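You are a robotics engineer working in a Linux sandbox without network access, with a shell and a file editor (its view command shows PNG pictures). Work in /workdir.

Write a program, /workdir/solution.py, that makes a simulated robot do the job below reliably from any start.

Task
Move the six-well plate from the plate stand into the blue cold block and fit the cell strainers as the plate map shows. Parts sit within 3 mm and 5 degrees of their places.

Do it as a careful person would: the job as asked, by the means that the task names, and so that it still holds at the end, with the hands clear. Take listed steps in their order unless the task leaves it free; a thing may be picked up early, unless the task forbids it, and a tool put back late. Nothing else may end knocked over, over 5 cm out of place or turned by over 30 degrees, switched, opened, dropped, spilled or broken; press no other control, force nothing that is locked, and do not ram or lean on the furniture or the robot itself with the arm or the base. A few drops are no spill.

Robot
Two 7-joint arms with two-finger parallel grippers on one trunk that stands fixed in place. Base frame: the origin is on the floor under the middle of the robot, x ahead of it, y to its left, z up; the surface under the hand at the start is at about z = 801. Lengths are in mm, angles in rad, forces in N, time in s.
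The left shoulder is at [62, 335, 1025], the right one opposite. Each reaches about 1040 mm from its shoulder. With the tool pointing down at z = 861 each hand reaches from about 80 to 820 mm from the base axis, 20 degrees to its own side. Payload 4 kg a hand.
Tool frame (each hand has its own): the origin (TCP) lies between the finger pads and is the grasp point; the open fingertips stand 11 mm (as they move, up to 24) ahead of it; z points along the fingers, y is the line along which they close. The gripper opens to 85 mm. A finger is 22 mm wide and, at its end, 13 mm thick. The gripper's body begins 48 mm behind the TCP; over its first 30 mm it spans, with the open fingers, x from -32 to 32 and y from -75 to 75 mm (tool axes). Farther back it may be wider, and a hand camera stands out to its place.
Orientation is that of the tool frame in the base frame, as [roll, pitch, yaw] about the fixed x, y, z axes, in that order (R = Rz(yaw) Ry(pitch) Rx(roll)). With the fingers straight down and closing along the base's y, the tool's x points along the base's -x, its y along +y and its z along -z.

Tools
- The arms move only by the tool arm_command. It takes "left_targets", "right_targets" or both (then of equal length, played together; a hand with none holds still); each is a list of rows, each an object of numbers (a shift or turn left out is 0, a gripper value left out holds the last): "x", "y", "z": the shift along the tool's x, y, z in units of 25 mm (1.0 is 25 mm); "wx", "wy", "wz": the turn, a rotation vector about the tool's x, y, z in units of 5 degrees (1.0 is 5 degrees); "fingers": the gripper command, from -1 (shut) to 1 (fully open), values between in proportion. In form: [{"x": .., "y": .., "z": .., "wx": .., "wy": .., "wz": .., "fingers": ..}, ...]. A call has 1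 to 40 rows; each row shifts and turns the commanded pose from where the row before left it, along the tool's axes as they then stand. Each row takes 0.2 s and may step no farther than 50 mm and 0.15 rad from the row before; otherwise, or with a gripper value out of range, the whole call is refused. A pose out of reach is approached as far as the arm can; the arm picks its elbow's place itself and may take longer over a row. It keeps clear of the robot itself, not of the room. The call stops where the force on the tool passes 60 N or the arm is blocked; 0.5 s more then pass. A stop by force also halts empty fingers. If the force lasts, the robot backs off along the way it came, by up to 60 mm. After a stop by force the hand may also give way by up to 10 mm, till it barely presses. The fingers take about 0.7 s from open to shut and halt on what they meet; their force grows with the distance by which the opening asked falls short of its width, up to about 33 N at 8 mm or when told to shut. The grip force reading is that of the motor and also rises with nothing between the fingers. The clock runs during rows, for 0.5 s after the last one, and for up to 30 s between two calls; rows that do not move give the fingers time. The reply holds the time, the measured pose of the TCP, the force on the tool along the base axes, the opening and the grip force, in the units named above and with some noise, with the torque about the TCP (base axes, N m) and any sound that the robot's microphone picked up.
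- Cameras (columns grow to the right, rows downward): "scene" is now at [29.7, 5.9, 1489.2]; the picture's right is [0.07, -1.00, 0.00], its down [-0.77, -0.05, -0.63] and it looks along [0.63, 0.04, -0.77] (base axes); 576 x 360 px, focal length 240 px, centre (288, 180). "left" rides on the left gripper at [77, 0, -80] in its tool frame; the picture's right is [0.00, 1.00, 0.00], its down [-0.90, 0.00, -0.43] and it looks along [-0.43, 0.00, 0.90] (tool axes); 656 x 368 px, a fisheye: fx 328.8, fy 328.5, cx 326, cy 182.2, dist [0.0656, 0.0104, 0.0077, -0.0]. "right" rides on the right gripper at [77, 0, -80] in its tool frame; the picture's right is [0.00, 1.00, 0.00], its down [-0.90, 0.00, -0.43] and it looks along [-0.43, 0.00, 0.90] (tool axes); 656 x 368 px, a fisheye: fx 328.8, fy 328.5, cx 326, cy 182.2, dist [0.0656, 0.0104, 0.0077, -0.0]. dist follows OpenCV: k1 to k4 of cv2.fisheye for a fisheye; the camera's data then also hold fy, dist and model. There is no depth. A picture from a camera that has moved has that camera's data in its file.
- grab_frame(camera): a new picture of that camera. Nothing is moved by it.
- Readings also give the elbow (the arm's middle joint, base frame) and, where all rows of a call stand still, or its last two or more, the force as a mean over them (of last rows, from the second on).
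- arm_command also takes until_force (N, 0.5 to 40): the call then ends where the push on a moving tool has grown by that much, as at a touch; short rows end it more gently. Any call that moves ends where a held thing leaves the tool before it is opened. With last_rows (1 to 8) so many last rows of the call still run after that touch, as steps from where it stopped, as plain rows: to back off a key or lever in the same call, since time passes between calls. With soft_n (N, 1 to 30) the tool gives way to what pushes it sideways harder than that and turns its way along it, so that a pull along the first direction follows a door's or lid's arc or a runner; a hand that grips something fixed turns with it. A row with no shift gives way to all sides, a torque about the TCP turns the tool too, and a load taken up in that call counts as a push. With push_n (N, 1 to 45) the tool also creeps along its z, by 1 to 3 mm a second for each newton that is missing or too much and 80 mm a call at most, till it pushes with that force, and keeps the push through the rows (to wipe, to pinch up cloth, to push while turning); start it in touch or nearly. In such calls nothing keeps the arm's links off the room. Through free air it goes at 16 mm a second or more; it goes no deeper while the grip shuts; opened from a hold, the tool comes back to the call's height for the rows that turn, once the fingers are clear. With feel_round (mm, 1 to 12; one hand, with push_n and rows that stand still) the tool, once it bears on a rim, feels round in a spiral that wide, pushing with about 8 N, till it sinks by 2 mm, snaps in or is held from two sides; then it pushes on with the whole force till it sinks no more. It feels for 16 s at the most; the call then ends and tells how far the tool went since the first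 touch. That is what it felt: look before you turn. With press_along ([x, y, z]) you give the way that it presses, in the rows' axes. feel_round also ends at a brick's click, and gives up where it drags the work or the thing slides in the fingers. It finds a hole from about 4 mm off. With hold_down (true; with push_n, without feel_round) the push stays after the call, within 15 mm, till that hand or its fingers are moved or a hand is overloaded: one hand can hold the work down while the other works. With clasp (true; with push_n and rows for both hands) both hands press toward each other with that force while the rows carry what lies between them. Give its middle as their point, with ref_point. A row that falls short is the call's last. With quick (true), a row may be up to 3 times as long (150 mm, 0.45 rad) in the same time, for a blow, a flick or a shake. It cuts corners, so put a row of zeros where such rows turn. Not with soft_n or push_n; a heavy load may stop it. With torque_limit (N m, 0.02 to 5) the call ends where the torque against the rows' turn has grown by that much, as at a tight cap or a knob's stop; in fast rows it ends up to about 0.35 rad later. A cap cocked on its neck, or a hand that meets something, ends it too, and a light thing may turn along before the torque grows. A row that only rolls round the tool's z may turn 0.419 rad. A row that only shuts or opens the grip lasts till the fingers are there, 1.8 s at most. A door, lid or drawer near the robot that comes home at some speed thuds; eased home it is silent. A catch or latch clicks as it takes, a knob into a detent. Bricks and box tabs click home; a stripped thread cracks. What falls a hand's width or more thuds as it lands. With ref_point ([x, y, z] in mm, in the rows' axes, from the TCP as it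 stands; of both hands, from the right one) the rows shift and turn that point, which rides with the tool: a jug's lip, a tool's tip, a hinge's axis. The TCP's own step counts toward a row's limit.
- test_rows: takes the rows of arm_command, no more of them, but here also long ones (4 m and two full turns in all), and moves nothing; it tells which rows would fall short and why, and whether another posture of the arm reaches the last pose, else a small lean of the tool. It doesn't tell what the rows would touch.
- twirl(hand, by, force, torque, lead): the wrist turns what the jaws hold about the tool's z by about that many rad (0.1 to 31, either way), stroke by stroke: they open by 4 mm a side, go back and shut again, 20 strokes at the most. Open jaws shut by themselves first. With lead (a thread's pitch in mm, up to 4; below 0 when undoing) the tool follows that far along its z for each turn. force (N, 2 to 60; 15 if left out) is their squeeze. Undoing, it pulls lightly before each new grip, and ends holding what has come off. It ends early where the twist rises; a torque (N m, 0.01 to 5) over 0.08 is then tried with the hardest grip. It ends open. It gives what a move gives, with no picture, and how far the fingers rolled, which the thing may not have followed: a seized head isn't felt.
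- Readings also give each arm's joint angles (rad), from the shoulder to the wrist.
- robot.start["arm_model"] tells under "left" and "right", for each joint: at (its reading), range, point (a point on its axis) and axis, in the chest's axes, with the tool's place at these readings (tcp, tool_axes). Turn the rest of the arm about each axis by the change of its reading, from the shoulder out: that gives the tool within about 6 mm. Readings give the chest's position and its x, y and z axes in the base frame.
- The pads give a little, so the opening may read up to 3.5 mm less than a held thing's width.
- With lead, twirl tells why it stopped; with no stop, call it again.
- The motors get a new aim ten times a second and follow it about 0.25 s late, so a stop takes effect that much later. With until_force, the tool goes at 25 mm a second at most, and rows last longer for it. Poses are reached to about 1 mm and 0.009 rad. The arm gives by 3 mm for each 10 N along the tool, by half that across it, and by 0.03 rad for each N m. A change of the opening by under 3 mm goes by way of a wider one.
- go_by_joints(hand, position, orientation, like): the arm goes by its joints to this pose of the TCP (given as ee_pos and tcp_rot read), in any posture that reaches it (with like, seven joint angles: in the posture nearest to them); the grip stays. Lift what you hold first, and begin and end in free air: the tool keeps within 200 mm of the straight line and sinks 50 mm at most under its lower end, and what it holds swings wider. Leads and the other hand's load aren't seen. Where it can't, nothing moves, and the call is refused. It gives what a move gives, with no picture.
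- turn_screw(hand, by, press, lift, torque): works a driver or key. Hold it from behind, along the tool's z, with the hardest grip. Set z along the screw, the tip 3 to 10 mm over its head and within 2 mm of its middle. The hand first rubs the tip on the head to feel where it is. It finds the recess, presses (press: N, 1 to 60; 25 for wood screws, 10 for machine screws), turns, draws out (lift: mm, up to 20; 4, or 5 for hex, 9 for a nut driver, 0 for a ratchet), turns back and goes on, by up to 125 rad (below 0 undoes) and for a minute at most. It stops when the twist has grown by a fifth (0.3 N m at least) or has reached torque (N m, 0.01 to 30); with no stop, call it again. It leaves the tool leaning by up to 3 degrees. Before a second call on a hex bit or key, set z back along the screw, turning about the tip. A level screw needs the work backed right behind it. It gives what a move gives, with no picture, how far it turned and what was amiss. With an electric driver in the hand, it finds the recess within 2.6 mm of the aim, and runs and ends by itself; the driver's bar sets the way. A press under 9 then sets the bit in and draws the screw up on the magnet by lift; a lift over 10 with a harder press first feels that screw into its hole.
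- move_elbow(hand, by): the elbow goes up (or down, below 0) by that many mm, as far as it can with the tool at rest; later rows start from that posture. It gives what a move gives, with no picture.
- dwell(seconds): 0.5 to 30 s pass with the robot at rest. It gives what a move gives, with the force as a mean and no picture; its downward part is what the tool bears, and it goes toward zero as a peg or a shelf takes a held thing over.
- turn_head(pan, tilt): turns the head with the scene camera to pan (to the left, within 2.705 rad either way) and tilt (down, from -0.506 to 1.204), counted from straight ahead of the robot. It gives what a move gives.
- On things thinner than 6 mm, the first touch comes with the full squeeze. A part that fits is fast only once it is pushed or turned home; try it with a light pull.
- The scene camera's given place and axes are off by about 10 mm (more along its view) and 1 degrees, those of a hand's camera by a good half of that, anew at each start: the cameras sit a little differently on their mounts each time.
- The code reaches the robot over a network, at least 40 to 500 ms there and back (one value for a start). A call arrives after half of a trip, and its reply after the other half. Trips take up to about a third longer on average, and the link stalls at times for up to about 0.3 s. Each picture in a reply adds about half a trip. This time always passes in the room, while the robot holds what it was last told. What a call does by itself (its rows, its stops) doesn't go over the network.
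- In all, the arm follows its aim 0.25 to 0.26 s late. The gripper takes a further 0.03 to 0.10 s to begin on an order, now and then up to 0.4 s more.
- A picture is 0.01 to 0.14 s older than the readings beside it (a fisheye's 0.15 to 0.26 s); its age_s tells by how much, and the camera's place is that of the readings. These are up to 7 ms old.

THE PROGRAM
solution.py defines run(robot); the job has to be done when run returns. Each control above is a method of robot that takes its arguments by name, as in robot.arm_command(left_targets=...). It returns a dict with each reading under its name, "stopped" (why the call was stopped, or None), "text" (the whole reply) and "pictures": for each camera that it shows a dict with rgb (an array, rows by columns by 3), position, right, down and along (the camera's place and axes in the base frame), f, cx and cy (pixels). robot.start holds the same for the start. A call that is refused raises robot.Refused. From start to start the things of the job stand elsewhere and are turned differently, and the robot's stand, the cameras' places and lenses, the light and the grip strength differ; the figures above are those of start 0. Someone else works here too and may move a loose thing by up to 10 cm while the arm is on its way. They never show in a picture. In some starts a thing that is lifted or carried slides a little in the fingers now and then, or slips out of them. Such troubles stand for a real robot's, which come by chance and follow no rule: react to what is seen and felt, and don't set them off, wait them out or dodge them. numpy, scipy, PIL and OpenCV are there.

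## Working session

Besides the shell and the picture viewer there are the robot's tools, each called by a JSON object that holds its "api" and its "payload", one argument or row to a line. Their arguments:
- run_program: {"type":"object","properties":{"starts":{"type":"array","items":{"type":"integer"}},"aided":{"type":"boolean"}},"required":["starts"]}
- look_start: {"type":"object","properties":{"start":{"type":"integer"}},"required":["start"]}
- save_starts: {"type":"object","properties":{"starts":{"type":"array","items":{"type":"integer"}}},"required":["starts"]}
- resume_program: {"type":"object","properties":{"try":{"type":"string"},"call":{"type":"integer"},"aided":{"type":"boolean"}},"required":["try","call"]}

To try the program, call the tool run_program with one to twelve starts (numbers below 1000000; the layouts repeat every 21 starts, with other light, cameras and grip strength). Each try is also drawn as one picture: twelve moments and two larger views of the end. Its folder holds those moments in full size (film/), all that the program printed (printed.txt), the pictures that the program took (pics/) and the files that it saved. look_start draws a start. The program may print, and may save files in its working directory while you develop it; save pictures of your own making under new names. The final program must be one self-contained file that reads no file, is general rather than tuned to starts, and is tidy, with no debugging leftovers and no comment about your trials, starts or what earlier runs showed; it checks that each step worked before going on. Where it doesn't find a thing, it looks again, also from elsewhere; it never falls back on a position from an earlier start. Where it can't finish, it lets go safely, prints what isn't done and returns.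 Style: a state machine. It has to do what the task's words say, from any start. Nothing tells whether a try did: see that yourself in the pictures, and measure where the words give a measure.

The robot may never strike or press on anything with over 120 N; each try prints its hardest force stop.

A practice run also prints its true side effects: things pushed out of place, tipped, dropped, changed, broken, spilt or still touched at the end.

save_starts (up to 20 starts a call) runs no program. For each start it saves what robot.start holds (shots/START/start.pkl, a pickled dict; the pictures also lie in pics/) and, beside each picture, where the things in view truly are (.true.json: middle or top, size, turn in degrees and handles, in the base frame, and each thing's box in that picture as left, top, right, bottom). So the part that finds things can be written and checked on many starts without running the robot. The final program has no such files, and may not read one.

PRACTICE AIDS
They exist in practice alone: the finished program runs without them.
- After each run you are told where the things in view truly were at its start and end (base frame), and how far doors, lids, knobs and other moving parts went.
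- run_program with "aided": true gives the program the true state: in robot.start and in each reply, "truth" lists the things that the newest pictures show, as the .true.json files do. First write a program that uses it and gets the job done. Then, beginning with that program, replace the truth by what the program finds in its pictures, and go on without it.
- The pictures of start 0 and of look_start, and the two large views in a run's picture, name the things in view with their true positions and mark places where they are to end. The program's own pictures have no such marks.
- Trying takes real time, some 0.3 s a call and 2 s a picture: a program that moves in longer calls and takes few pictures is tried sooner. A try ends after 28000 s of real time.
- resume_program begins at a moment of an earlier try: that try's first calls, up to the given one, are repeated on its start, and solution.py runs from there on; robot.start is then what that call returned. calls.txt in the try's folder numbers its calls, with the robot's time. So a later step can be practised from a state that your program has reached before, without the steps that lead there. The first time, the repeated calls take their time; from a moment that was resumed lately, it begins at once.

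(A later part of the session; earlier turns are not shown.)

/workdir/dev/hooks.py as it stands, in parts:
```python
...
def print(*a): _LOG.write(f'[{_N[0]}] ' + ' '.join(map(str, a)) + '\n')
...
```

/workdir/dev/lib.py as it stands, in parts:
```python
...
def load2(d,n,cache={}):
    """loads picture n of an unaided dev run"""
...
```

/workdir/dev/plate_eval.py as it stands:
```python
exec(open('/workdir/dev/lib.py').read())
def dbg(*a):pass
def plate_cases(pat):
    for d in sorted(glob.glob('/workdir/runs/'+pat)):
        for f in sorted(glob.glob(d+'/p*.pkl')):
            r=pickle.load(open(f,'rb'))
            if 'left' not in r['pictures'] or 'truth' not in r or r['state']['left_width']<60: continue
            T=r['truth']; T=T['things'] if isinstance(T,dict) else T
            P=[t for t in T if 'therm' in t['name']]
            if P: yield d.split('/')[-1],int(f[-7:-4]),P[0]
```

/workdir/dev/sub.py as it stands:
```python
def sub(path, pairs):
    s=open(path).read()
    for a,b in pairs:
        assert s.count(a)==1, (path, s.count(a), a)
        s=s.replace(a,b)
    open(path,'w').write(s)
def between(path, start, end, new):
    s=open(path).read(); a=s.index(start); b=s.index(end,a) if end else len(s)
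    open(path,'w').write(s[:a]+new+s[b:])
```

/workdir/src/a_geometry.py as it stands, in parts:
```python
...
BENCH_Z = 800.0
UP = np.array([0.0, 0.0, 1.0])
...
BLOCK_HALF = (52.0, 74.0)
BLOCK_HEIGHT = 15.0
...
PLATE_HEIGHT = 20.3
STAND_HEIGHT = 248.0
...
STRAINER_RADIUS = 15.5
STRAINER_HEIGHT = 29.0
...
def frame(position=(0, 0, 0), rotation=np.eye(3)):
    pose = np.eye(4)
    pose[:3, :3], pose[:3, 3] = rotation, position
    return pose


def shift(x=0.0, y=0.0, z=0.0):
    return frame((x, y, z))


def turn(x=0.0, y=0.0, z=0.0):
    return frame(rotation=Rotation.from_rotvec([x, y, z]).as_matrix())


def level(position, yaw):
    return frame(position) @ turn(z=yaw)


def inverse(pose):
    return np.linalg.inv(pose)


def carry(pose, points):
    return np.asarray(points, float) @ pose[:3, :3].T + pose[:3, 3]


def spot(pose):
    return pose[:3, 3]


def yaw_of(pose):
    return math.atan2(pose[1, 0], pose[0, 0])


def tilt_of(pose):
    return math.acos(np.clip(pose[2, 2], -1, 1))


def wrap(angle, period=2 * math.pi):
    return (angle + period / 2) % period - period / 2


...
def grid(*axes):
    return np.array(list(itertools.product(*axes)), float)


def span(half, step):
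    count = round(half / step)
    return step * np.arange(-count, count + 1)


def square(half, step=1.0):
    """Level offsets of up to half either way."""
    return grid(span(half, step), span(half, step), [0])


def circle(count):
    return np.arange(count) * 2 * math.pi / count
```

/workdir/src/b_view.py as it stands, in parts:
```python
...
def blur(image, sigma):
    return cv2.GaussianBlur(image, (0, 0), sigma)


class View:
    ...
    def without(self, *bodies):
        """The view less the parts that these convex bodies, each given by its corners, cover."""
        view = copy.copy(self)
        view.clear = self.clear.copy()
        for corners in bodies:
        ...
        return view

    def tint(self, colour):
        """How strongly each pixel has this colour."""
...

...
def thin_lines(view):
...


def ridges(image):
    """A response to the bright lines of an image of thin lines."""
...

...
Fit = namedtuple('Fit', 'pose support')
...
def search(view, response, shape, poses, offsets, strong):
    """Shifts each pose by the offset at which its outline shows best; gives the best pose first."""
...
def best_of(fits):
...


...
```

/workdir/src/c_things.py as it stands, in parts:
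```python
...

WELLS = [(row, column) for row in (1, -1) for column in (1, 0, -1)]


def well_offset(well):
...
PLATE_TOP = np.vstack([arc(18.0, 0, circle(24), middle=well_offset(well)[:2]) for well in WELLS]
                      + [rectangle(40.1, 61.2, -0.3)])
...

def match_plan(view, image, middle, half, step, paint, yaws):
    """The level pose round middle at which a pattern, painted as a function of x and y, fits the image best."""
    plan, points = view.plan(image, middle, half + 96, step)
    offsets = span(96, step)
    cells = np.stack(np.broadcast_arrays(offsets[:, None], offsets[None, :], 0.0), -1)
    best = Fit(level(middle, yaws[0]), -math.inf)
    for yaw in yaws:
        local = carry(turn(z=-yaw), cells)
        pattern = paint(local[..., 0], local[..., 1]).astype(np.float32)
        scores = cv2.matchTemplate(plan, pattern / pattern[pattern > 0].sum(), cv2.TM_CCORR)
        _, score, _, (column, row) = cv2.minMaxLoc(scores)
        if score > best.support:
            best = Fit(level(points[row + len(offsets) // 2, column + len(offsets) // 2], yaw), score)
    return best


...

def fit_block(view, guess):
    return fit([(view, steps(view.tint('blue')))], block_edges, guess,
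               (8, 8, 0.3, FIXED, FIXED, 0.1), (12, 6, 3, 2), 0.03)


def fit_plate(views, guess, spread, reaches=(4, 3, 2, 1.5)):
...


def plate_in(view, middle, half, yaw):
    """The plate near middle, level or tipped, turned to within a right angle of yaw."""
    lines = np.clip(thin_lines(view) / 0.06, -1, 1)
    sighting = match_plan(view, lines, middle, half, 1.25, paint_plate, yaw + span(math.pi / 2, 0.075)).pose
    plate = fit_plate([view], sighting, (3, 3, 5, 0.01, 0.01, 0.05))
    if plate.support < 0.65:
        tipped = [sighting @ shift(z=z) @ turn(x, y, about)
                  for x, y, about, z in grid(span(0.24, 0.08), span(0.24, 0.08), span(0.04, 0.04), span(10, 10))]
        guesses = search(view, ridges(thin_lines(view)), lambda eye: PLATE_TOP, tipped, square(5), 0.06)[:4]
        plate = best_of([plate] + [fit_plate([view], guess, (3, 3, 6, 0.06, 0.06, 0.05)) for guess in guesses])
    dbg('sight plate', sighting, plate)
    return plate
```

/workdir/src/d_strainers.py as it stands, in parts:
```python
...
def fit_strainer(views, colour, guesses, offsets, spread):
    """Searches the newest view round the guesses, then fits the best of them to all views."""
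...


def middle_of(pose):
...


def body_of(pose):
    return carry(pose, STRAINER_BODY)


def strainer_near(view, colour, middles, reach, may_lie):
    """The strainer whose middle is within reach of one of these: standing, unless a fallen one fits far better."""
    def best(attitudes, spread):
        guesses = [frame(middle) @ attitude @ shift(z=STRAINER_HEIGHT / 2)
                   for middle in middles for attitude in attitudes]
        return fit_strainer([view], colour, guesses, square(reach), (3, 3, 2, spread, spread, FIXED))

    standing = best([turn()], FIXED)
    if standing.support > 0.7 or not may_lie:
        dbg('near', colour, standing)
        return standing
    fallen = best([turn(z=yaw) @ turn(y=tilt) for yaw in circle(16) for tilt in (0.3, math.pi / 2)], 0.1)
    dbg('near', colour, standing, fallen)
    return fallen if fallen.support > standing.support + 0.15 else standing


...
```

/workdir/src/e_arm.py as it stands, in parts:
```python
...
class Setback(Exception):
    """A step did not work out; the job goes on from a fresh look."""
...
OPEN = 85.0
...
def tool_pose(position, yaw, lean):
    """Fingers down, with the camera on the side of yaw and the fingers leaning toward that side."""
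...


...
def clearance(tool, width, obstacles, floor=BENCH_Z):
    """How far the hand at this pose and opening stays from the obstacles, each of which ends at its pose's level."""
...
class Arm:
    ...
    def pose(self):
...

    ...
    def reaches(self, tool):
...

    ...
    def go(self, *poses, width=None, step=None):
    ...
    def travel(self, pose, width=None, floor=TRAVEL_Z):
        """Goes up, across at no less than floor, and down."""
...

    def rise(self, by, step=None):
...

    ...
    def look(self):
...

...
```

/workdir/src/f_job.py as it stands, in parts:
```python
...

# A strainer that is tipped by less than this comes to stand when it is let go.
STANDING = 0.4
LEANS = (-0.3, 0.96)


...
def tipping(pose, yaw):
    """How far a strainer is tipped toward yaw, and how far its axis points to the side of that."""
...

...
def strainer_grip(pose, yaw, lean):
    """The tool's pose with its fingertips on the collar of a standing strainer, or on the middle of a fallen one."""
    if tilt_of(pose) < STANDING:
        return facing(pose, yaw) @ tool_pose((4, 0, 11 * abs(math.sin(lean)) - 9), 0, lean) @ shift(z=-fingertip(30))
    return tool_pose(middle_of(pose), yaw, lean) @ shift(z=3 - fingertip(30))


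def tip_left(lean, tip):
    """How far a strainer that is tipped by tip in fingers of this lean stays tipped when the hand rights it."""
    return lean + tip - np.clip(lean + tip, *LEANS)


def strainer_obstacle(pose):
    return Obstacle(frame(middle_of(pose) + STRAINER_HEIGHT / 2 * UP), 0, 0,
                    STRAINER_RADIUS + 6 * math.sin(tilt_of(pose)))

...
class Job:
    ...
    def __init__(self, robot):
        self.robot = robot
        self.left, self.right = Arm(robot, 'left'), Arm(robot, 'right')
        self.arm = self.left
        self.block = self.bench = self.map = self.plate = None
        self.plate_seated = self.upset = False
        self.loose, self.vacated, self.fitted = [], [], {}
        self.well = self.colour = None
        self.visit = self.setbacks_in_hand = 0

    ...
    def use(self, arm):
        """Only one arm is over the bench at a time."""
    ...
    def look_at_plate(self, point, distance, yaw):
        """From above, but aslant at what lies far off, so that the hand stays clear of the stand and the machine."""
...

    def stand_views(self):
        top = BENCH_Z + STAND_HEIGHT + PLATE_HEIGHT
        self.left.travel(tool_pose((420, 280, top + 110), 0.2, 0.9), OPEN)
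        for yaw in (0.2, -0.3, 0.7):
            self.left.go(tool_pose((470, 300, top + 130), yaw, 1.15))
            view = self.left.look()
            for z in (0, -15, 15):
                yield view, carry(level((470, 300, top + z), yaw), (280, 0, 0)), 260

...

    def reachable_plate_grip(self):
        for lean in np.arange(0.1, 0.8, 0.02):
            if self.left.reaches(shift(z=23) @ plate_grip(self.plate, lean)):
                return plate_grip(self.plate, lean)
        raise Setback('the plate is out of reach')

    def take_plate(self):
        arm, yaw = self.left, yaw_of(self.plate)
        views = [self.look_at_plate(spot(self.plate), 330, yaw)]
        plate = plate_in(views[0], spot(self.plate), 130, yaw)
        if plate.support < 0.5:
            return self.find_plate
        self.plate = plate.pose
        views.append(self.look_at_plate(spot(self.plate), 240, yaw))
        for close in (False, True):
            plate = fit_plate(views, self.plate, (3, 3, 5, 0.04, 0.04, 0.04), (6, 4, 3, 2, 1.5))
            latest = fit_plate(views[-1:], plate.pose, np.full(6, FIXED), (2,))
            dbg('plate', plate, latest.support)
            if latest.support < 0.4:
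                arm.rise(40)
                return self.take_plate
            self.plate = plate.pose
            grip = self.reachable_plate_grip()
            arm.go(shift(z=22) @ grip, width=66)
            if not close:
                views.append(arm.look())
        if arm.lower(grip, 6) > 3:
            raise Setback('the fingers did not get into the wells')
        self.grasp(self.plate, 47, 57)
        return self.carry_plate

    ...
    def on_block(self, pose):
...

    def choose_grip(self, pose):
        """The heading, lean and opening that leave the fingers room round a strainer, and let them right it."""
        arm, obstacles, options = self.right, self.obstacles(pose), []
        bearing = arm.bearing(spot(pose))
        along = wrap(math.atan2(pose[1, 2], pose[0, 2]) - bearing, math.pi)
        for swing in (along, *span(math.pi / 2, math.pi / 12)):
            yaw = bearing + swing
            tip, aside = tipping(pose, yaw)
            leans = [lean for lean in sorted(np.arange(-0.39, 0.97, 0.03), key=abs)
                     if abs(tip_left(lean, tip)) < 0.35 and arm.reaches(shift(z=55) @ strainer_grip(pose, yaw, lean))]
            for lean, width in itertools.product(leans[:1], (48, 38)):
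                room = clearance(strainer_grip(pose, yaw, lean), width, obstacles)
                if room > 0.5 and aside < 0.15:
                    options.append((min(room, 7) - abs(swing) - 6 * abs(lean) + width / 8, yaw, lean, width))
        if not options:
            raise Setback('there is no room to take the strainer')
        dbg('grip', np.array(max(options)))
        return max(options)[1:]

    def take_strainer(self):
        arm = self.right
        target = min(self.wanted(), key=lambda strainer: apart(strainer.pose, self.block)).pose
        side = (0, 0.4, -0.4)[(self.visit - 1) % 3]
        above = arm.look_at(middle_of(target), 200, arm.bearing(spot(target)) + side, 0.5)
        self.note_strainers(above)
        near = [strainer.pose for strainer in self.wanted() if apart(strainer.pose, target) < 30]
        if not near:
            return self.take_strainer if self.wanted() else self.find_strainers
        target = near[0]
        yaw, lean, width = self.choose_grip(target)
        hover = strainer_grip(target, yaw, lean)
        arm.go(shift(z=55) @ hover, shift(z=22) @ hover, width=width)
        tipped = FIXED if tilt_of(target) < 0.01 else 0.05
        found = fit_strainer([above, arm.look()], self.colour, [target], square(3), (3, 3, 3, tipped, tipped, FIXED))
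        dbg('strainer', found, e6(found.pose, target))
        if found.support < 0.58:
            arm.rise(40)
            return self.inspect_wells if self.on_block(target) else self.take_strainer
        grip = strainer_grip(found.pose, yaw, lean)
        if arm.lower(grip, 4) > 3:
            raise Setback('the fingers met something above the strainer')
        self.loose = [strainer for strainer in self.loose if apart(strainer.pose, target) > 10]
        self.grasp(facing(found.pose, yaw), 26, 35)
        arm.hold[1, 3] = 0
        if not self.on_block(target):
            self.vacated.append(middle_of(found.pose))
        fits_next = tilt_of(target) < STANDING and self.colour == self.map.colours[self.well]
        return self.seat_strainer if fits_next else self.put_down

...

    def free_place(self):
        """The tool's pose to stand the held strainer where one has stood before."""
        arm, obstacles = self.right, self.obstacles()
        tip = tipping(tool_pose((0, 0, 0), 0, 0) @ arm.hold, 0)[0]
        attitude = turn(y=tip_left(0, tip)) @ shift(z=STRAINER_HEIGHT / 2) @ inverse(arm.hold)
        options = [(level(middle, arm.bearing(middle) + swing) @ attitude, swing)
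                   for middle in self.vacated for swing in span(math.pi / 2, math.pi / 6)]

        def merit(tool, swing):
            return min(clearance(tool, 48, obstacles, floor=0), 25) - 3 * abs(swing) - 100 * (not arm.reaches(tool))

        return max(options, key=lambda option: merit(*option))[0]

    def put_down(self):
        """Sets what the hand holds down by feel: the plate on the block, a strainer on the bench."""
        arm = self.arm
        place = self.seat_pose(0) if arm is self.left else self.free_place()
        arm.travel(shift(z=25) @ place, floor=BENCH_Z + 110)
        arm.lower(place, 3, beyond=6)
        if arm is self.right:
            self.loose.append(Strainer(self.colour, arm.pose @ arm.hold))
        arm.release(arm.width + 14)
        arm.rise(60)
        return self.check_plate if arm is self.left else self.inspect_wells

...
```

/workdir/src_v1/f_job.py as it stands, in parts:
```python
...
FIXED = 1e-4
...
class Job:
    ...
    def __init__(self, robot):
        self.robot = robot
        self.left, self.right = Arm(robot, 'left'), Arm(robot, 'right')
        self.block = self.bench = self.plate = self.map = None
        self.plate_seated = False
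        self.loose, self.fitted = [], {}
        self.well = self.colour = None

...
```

```bash
cd /workdir && python - <<'E'
import sys; sys.path.insert(0,'dev')
from sub import *
C='src/c_things.py'; F='src/f_job.py'
between(C,'def match_plan','def fit_block','''def match_plan(plan, points, paint, yaws):
    """The level pose at which a pattern, painted as a function of x and y, fits a view from above best."""
    offsets = span(PATTERN_HALF, math.dist(points[0, 0], points[0, 1]))
    cells = np.stack(np.broadcast_arrays(offsets[:, None], offsets[None, :], 0.0), -1)
    found = []
    for yaw in yaws:
        local = carry(turn(z=-yaw), cells)
        pattern = paint(local[..., 0], local[..., 1]).astype(np.float32)
        scores = cv2.matchTemplate(plan, pattern / (pattern ** 2).sum(), cv2.TM_CCORR)
        _, score, _, (column, row) = cv2.minMaxLoc(scores)
        found.append(Fit(level(points[row + len(offsets) // 2, column + len(offsets) // 2], yaw), score))
    return best_of(found)


def line_directions(image, faint):
    """For the bright lines of an image, the cosine and sine of twice their direction; zero elsewhere."""
    (xx, xy), (_, yy) = (np.gradient(slope) for slope in np.gradient(blur(image, 0.9)))
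    field = np.dstack([yy - xx, -2 * xy]) * (xx + yy < 0)[..., None]
    return blur(field / np.sqrt((field ** 2).sum(2, keepdims=True) + faint ** 2), 0.7)


def paint_block(x, y):
    outside = np.maximum(np.abs(x) - BLOCK_HALF[0], np.abs(y) - BLOCK_HALF[1])
    return np.select([outside < -12, outside < 0, outside < 8], [0.25, 1.0, -2.0], 0.0)


def paint_plate(x, y):
    rims = np.min([np.abs(np.hypot(x - a, y - b) - 18) for a, b, _ in map(well_offset, WELLS)], axis=0)
    gap = np.minimum(rims, np.abs(np.maximum(np.abs(x) - 40.1, np.abs(y) - 61.2)))
    return line_directions(np.exp(-gap ** 2 / 3), 0.05)


def block_in(view, middle, half):
    """The block's rough pose within half of middle, or None."""
    blue, middle = np.clip(view.tint('blue') / 0.3, 0, 1), np.array([*middle[:2], BENCH_Z + BLOCK_HEIGHT])
    sighting = match_plan(*view.plan(blue, middle, half + PATTERN_HALF, 2.5), paint_block, span(math.pi / 2, 0.1))
    dbg('sight block', sighting)
    return sighting.pose if sighting.support > 0.085 else None


''')
between(C,'def plate_in',None,'''def plate_in(view, middle, half, heights, yaw):
    """The plate, level or tipped, near one of these heights over middle and within a right angle of yaw; or None."""
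    plans = [view.plan(view.grey, middle + z * UP, half + PATTERN_HALF, 1.25) for z in heights]
    sighting = best_of(match_plan(line_directions(plan, 0.008), points, paint_plate, yaw + span(math.pi / 2, 0.075))
                       for plan, points in plans)
    plate = fit_plate([view], sighting.pose, (3, 3, 5, 0.01, 0.01, 0.05))
    if plate.support < 0.65:
        tipped = [sighting.pose @ shift(z=z) @ turn(x, y, about)
                  for x, y, about, z in grid(span(0.32, 0.08), span(0.32, 0.08), span(0.04, 0.04), span(10, 10))]
        guesses = search(view, ridges(thin_lines(view)), lambda eye: PLATE_TOP, tipped, square(5), 0.06)[:4]
        plate = best_of([plate] + [fit_plate([view], guess, (3, 3, 6, 0.06, 0.06, 0.05)) for guess in guesses])
    dbg('sight plate', sighting, plate)
    return plate.pose if plate.support > 0.5 else None

''')
sub(C,[("WELLS = [(row, column) for row in (1, -1) for column in (1, 0, -1)]\n","WELLS = [(row, column) for row in (1, -1) for column in (1, 0, -1)]\nPATTERN_HALF = 96.0\n")])
between(F,'    def stand_views','    def reachable_plate_grip','''    def plates_on_stand(self):
        top = BENCH_Z + STAND_HEIGHT + PLATE_HEIGHT
        for yaw in (0.2, -0.3, 0.7):
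            self.left.travel(tool_pose((420, 280, top + 110), 0.2, 0.9), OPEN)
            self.left.go(tool_pose((470, 300, top + 130), yaw, 1.15))
            middle = carry(level((470, 300, top), yaw), (280, 0, 0))
            yield plate_in(self.left.look(), middle, 260, (0, -12, 12), yaw_of(self.bench))

    def plates_on_bench(self):
        """Looks first below where the plate was last known, then all along its way."""
        places = [carry(self.bench, (x, y, 0)) for x, y in ((200, 120), (0, 0), (380, 150), (20, 220), (150, -120))]
        if self.plate is not None:
            places.insert(0, spot(self.plate))
        for x, y, _ in places:
            middle = np.array([x, y, BENCH_Z + PLATE_HEIGHT])
            view = self.look_at_plate(middle, 330, yaw_of(self.bench))
            yield plate_in(view, middle, 170, (0, 16, 32, 48), yaw_of(self.bench))

    def find_plate(self):
        """Searches until a second look confirms what was seen."""
        self.use(self.left)
        searches = [self.plates_on_stand(), self.plates_on_bench()]
        if self.plate is not None and carry(inverse(self.bench), spot(self.plate))[0] < 430:
            searches.reverse()
        for guess in itertools.chain(*searches):
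            if guess is not None:
                self.plate_view = self.look_at_plate(spot(guess), 330, yaw_of(guess))
                plate = plate_in(self.plate_view, spot(guess), 110, (0, -8, 8), yaw_of(self.bench))
                if plate is not None:
                    self.plate = plate
                    return self.take_plate
        raise Setback('the plate is not to be seen')

''')
sub(F,[("""        arm, yaw = self.left, yaw_of(self.plate)
        views = [self.look_at_plate(spot(self.plate), 330, yaw)]
        plate = plate_in(views[0], spot(self.plate), 130, yaw)
        if plate.support < 0.5:
            return self.find_plate
        self.plate = plate.pose
        views.append(self.look_at_plate(spot(self.plate), 240, yaw))
""","""        arm = self.left
        views = [self.plate_view, self.look_at_plate(spot(self.plate), 240, yaw_of(self.plate))]
"""),
("""                arm.rise(40)
                return self.take_plate
""","""                raise Setback('the plate is no longer where it was')
"""),
("self.block = self.bench = self.map = self.plate = None","self.block = self.bench = self.map = self.plate = self.plate_view = None")])
E
python - <<'E'
exec(open('/workdir/dev/plate_eval.py').read())
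import time
def dbg(*a): print('     ',[ (spot(x.pose).round(), round(x.support,2), round(tilt_of(x.pose),2)) for x in a[1:]])
for d,n,mid,half,hs in [('018_start9',43,(526,-40,820.3),170,(0,16,32,48)),('018_start9',49,(530,-92,820.3),170,(0,16,32,48)),('018_start9',46,(590,130,820.3),170,(0,16,32,48)),('018_start14',43,(520,110,820.3),170,(0,16,32,48)),('018_start6',43,(590,300,820.3),170,(0,16,32,48)),('018_start6',71,(684,480,1068.3),260,(0,-12,12)),('018_start6',21,(744,355,1068.3),260,(0,-12,12))]:
    t=time.time(); v=load2(d,n); plate_in(v,np.array(mid,float),half,hs,0 if '14' in d else .785); print(d,n,round(time.time()-t,1))
E
```

```text
      [(array([402.,  62., 820.]), 0.54, 0.0), (array([398.,  68., 805.]), 0.44, 0.17)]
018_start9 43 7.9
      [(array([401.,  63., 820.]), 0.56, 0.0), (array([394.,  70., 805.]), 0.42, 0.37)]
018_start9 49 8.2
      [(array([566., -16., 836.]), 0.4, 0.0), (array([567., -18., 832.]), 0.7, 0.28)]
018_start9 46 7.7
      [(array([565., 112., 820.]), 0.68, 0.0), (array([565., 113., 821.]), 0.71, 0.01)]
018_start14 43 3.7
      [(array([495., 225., 820.]), 0.52, 0.0), (array([497., 228., 812.]), 0.53, 0.01)]
018_start6 43 7.8
      [(array([ 674.,  412., 1068.]), 0.31, 0.0), (array([ 681.,  420., 1064.]), 0.27, 0.08)]
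018_start6 71 8.0
      [(array([ 695.,  426., 1068.]), 0.74, 0.0), (array([ 696.,  427., 1068.]), 0.82, 0.01)]
018_start6 21 4.1
```

```bash
cd /workdir && python - <<'E'
import sys; sys.path.insert(0,'dev')
from sub import *
F='src/f_job.py'
sub(F,[("""            view = self.look_at_plate(middle, 330, yaw_of(self.bench))
            yield plate_in(view, middle, 170,""","""            view = self.look_at_plate(middle, 330, yaw_of(self.bench))
            view = view.without(carry(self.map.pose, grid((-30, 30), (-50, 50), [0])))
            yield plate_in(view, middle, 170,""")])
E
python - <<'E'
exec(open('/workdir/dev/plate_eval.py').read())
import time
def dbg(*a): print('     ',[ (spot(x.pose).round(), round(x.support,2), round(tilt_of(x.pose),2)) for x in a[1:]])
for d,n,mid,half,hs in [('018_start9',43,(526,-40,820.3),170,(0,16,32,48)),('018_start9',49,(530,-92,820.3),170,(0,16,32,48)),('018_start9',55,(390,80,820.3),170,(0,16,32,48))]:
    t=time.time(); v=load2(d,n).without(carry(level((402,63,816),math.radians(60)),grid((-30,30),(-50,50),[0]))); plate_in(v,np.array(mid,float),half,hs,0 if '14' in d else .785); print(d,n,round(time.time()-t,1))
E
```

```text
      [(array([566., -18., 836.]), 0.49, 0.0), (array([566., -18., 834.]), 0.65, 0.31)]
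018_start9 43 7.6
      [(array([565., -18., 836.]), 0.43, 0.0), (array([566., -18., 835.]), 0.65, 0.32)]
018_start9 49 7.6
      [(array([400.,  70., 852.]), 0.35, 0.0), (array([399.,  67., 853.]), 0.5, 0.28)]
018_start9 55 8.0
```

```bash
cd /workdir && python - <<'E'
import sys; sys.path.insert(0,'dev')
from sub import *
F='src/f_job.py'; D='src/d_strainers.py'
sub(D,[("""    fallen = best([turn(z=yaw) @ turn(y=tilt) for yaw in circle(16) for tilt in (0.3, math.pi / 2)], 0.1)
""","""    tipped = [turn(z=yaw) @ turn(y=tilt) for yaw in circle(16) for tilt in (0.35, 0.7, 1.05, math.pi / 2)]
    fallen = best_of([best([turn(y=math.pi)], FIXED), best(tipped, 0.15)])
"""),
("    if standing.support > 0.7 or not may_lie:","    if standing.support > 0.75 or not may_lie:"),
("standing.support + 0.15 else","standing.support + 0.12 else"),
("def body_of(pose):","def flipped(pose):\n    return pose @ shift(z=-STRAINER_HEIGHT) @ turn(y=math.pi)\n\n\ndef body_of(pose):")])
sub(F,[("# A strainer that is tipped by less than this comes to stand when it is let go.\nSTANDING = 0.4\nLEANS = (-0.3, 0.96)\n","# A strainer that is let go within this angle of standing or lying settles so.\nSETTLES = 0.36\n"),
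("    if tilt_of(pose) < STANDING:","    if tilt_of(pose) < SETTLES:"),
("tilt_of(target) < STANDING and","tilt_of(target) < SETTLES and"),
("        self.loose, self.vacated, self.fitted = [], [], {}","        self.loose, self.fitted = [], {}"),
("""        if not self.on_block(target):
            self.vacated.append(middle_of(found.pose))
""",""),
("""        tipped = FIXED if tilt_of(target) < 0.01 else 0.05
        found = fit_strainer([above, arm.look()], self.colour, [target], square(3), (3, 3, 3, tipped, tipped, FIXED))
""","""        guesses, tipped = ([target, flipped(target)], 0.05) if self.upset else ([target], FIXED)
        if self.on_block(target):
            tipped = 0.05
        found = fit_strainer([above, arm.look()], self.colour, guesses, square(3), (3, 3, 3, tipped, tipped, FIXED))
"""),
])
between(F,'def tip_left','def strainer_obstacle','''def righting(lean, tip):
    """For a strainer tipped by tip in fingers of this lean: the least tipping at which it can be left to settle,
    and the lean of the hand for that."""
    rests = (0, math.pi / 2, -math.pi / 2)
    wanted = [wrap(lean + tip - rest) for rest in rests]
    possible = np.clip(wanted, -0.3, 1.25)
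    best = np.maximum(np.abs(wanted - possible), SETTLES).argmin()
    return rests[best], possible[best]


''')
between(F,'    def choose_grip','    def take_strainer','''    def choose_grip(self, pose):
        """The heading, lean and opening that leave the fingers room round a strainer, and let them right it."""
        arm, obstacles, options = self.right, self.obstacles(pose), []
        bearing = arm.bearing(spot(pose))
        along = wrap(math.atan2(pose[1, 2], pose[0, 2]) - bearing, math.pi)
        for swing in (along, *span(math.pi / 2, math.pi / 12)):
            yaw = bearing + swing
            tip, aside = tipping(pose, yaw)
            least_leans = {}
            for lean in sorted(np.arange(-0.39, 1.25, 0.03), key=abs):
                if aside < 0.15 and arm.reaches(shift(z=55) @ strainer_grip(pose, yaw, lean)):
                    least_leans.setdefault(righting(lean, tip)[0], lean)
            for (rest, lean), width in itertools.product(least_leans.items(), (48, 38)):
                room = clearance(strainer_grip(pose, yaw, lean), width, obstacles)
                if room > 0.5:
                    merit = min(room, 7) - abs(swing) - 6 * abs(lean) + width / 8 - 20 * abs(rest)
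                    options.append((merit, yaw, lean, width))
        if not options:
            raise Setback('there is no room to take the strainer')
        dbg('grip', np.array(max(options)))
        return max(options)[1:]

''')
between(F,'    def free_place','    def put_down','''    def free_place(self):
        """The tool's pose to leave the held strainer on a free spot behind the block, as upright as it goes."""
        arm, obstacles, options = self.right, self.obstacles(), []
        rest, lean = righting(0, tipping(tool_pose((0, 0, 0), 0, 0) @ arm.hold, 0)[0])
        for x, y, swing in grid((120, 160, 200), (-70, -20, 30), span(math.pi / 2, math.pi / 8)):
            middle = carry(self.bench, (x, y, STRAINER_RADIUS + 2 - BLOCK_HEIGHT))
            attitude = tool_pose((0, 0, 0), arm.bearing(middle) + swing, lean)
            tool = frame(middle - middle_of(attitude @ arm.hold)) @ attitude
            if arm.reaches(shift(z=60) @ tool):
                options.append((min(clearance(tool, 48, obstacles, floor=0), 30) - 5 * abs(swing), tool))
        if not options:
            raise Setback('there is no free spot within reach')
        return max(options, key=lambda option: option[0])[1]

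''')
sub(F,[("        rest, lean = righting(0, tipping(","        _, lean = righting(0, tipping(")])
E
sed -n '/def take_strainer/,/return self.seat_strainer if/p' src/f_job.py; sed -n '/def put_down/,/def finish/p' src/f_job.py
```

```text
    def take_strainer(self):
        arm = self.right
        target = min(self.wanted(), key=lambda strainer: apart(strainer.pose, self.block)).pose
        side = (0, 0.4, -0.4)[(self.visit - 1) % 3]
        above = arm.look_at(middle_of(target), 200, arm.bearing(spot(target)) + side, 0.5)
        self.note_strainers(above)
        near = [strainer.pose for strainer in self.wanted() if apart(strainer.pose, target) < 30]
        if not near:
            return self.take_strainer if self.wanted() else self.find_strainers
        target = near[0]
        yaw, lean, width = self.choose_grip(target)
        hover = strainer_grip(target, yaw, lean)
        arm.go(shift(z=55) @ hover, shift(z=22) @ hover, width=width)
        guesses, tipped = ([target, flipped(target)], 0.05) if self.upset else ([target], FIXED)
        if self.on_block(target):
            tipped = 0.05
        found = fit_strainer([above, arm.look()], self.colour, guesses, square(3), (3, 3, 3, tipped, tipped, FIXED))
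        dbg('strainer', found, e6(found.pose, target))
        if found.support < 0.58:
            arm.rise(40)
            return self.inspect_wells if self.on_block(target) else self.take_strainer
        grip = strainer_grip(found.pose, yaw, lean)
        if arm.lower(grip, 4) > 3:
            raise Setback('the fingers met something above the strainer')
        self.loose = [strainer for strainer in self.loose if apart(strainer.pose, target) > 10]
        self.grasp(facing(found.pose, yaw), 26, 35)
        arm.hold[1, 3] = 0
        fits_next = tilt_of(target) < SETTLES and self.colour == self.map.colours[self.well]
        return self.seat_strainer if fits_next else self.put_down
    def put_down(self):
        """Sets what the hand holds down by feel: the plate on the block, a strainer on the bench."""
        arm = self.arm
        place = self.seat_pose(0) if arm is self.left else self.free_place()
        arm.travel(shift(z=25) @ place, floor=BENCH_Z + 110)
        arm.lower(place, 3, beyond=6)
        if arm is self.right:
            self.loose.append(Strainer(self.colour, arm.pose @ arm.hold))
        arm.release(arm.width + 14)
        arm.rise(60)
        return self.check_plate if arm is self.left else self.inspect_wells

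    def finish(self):
```

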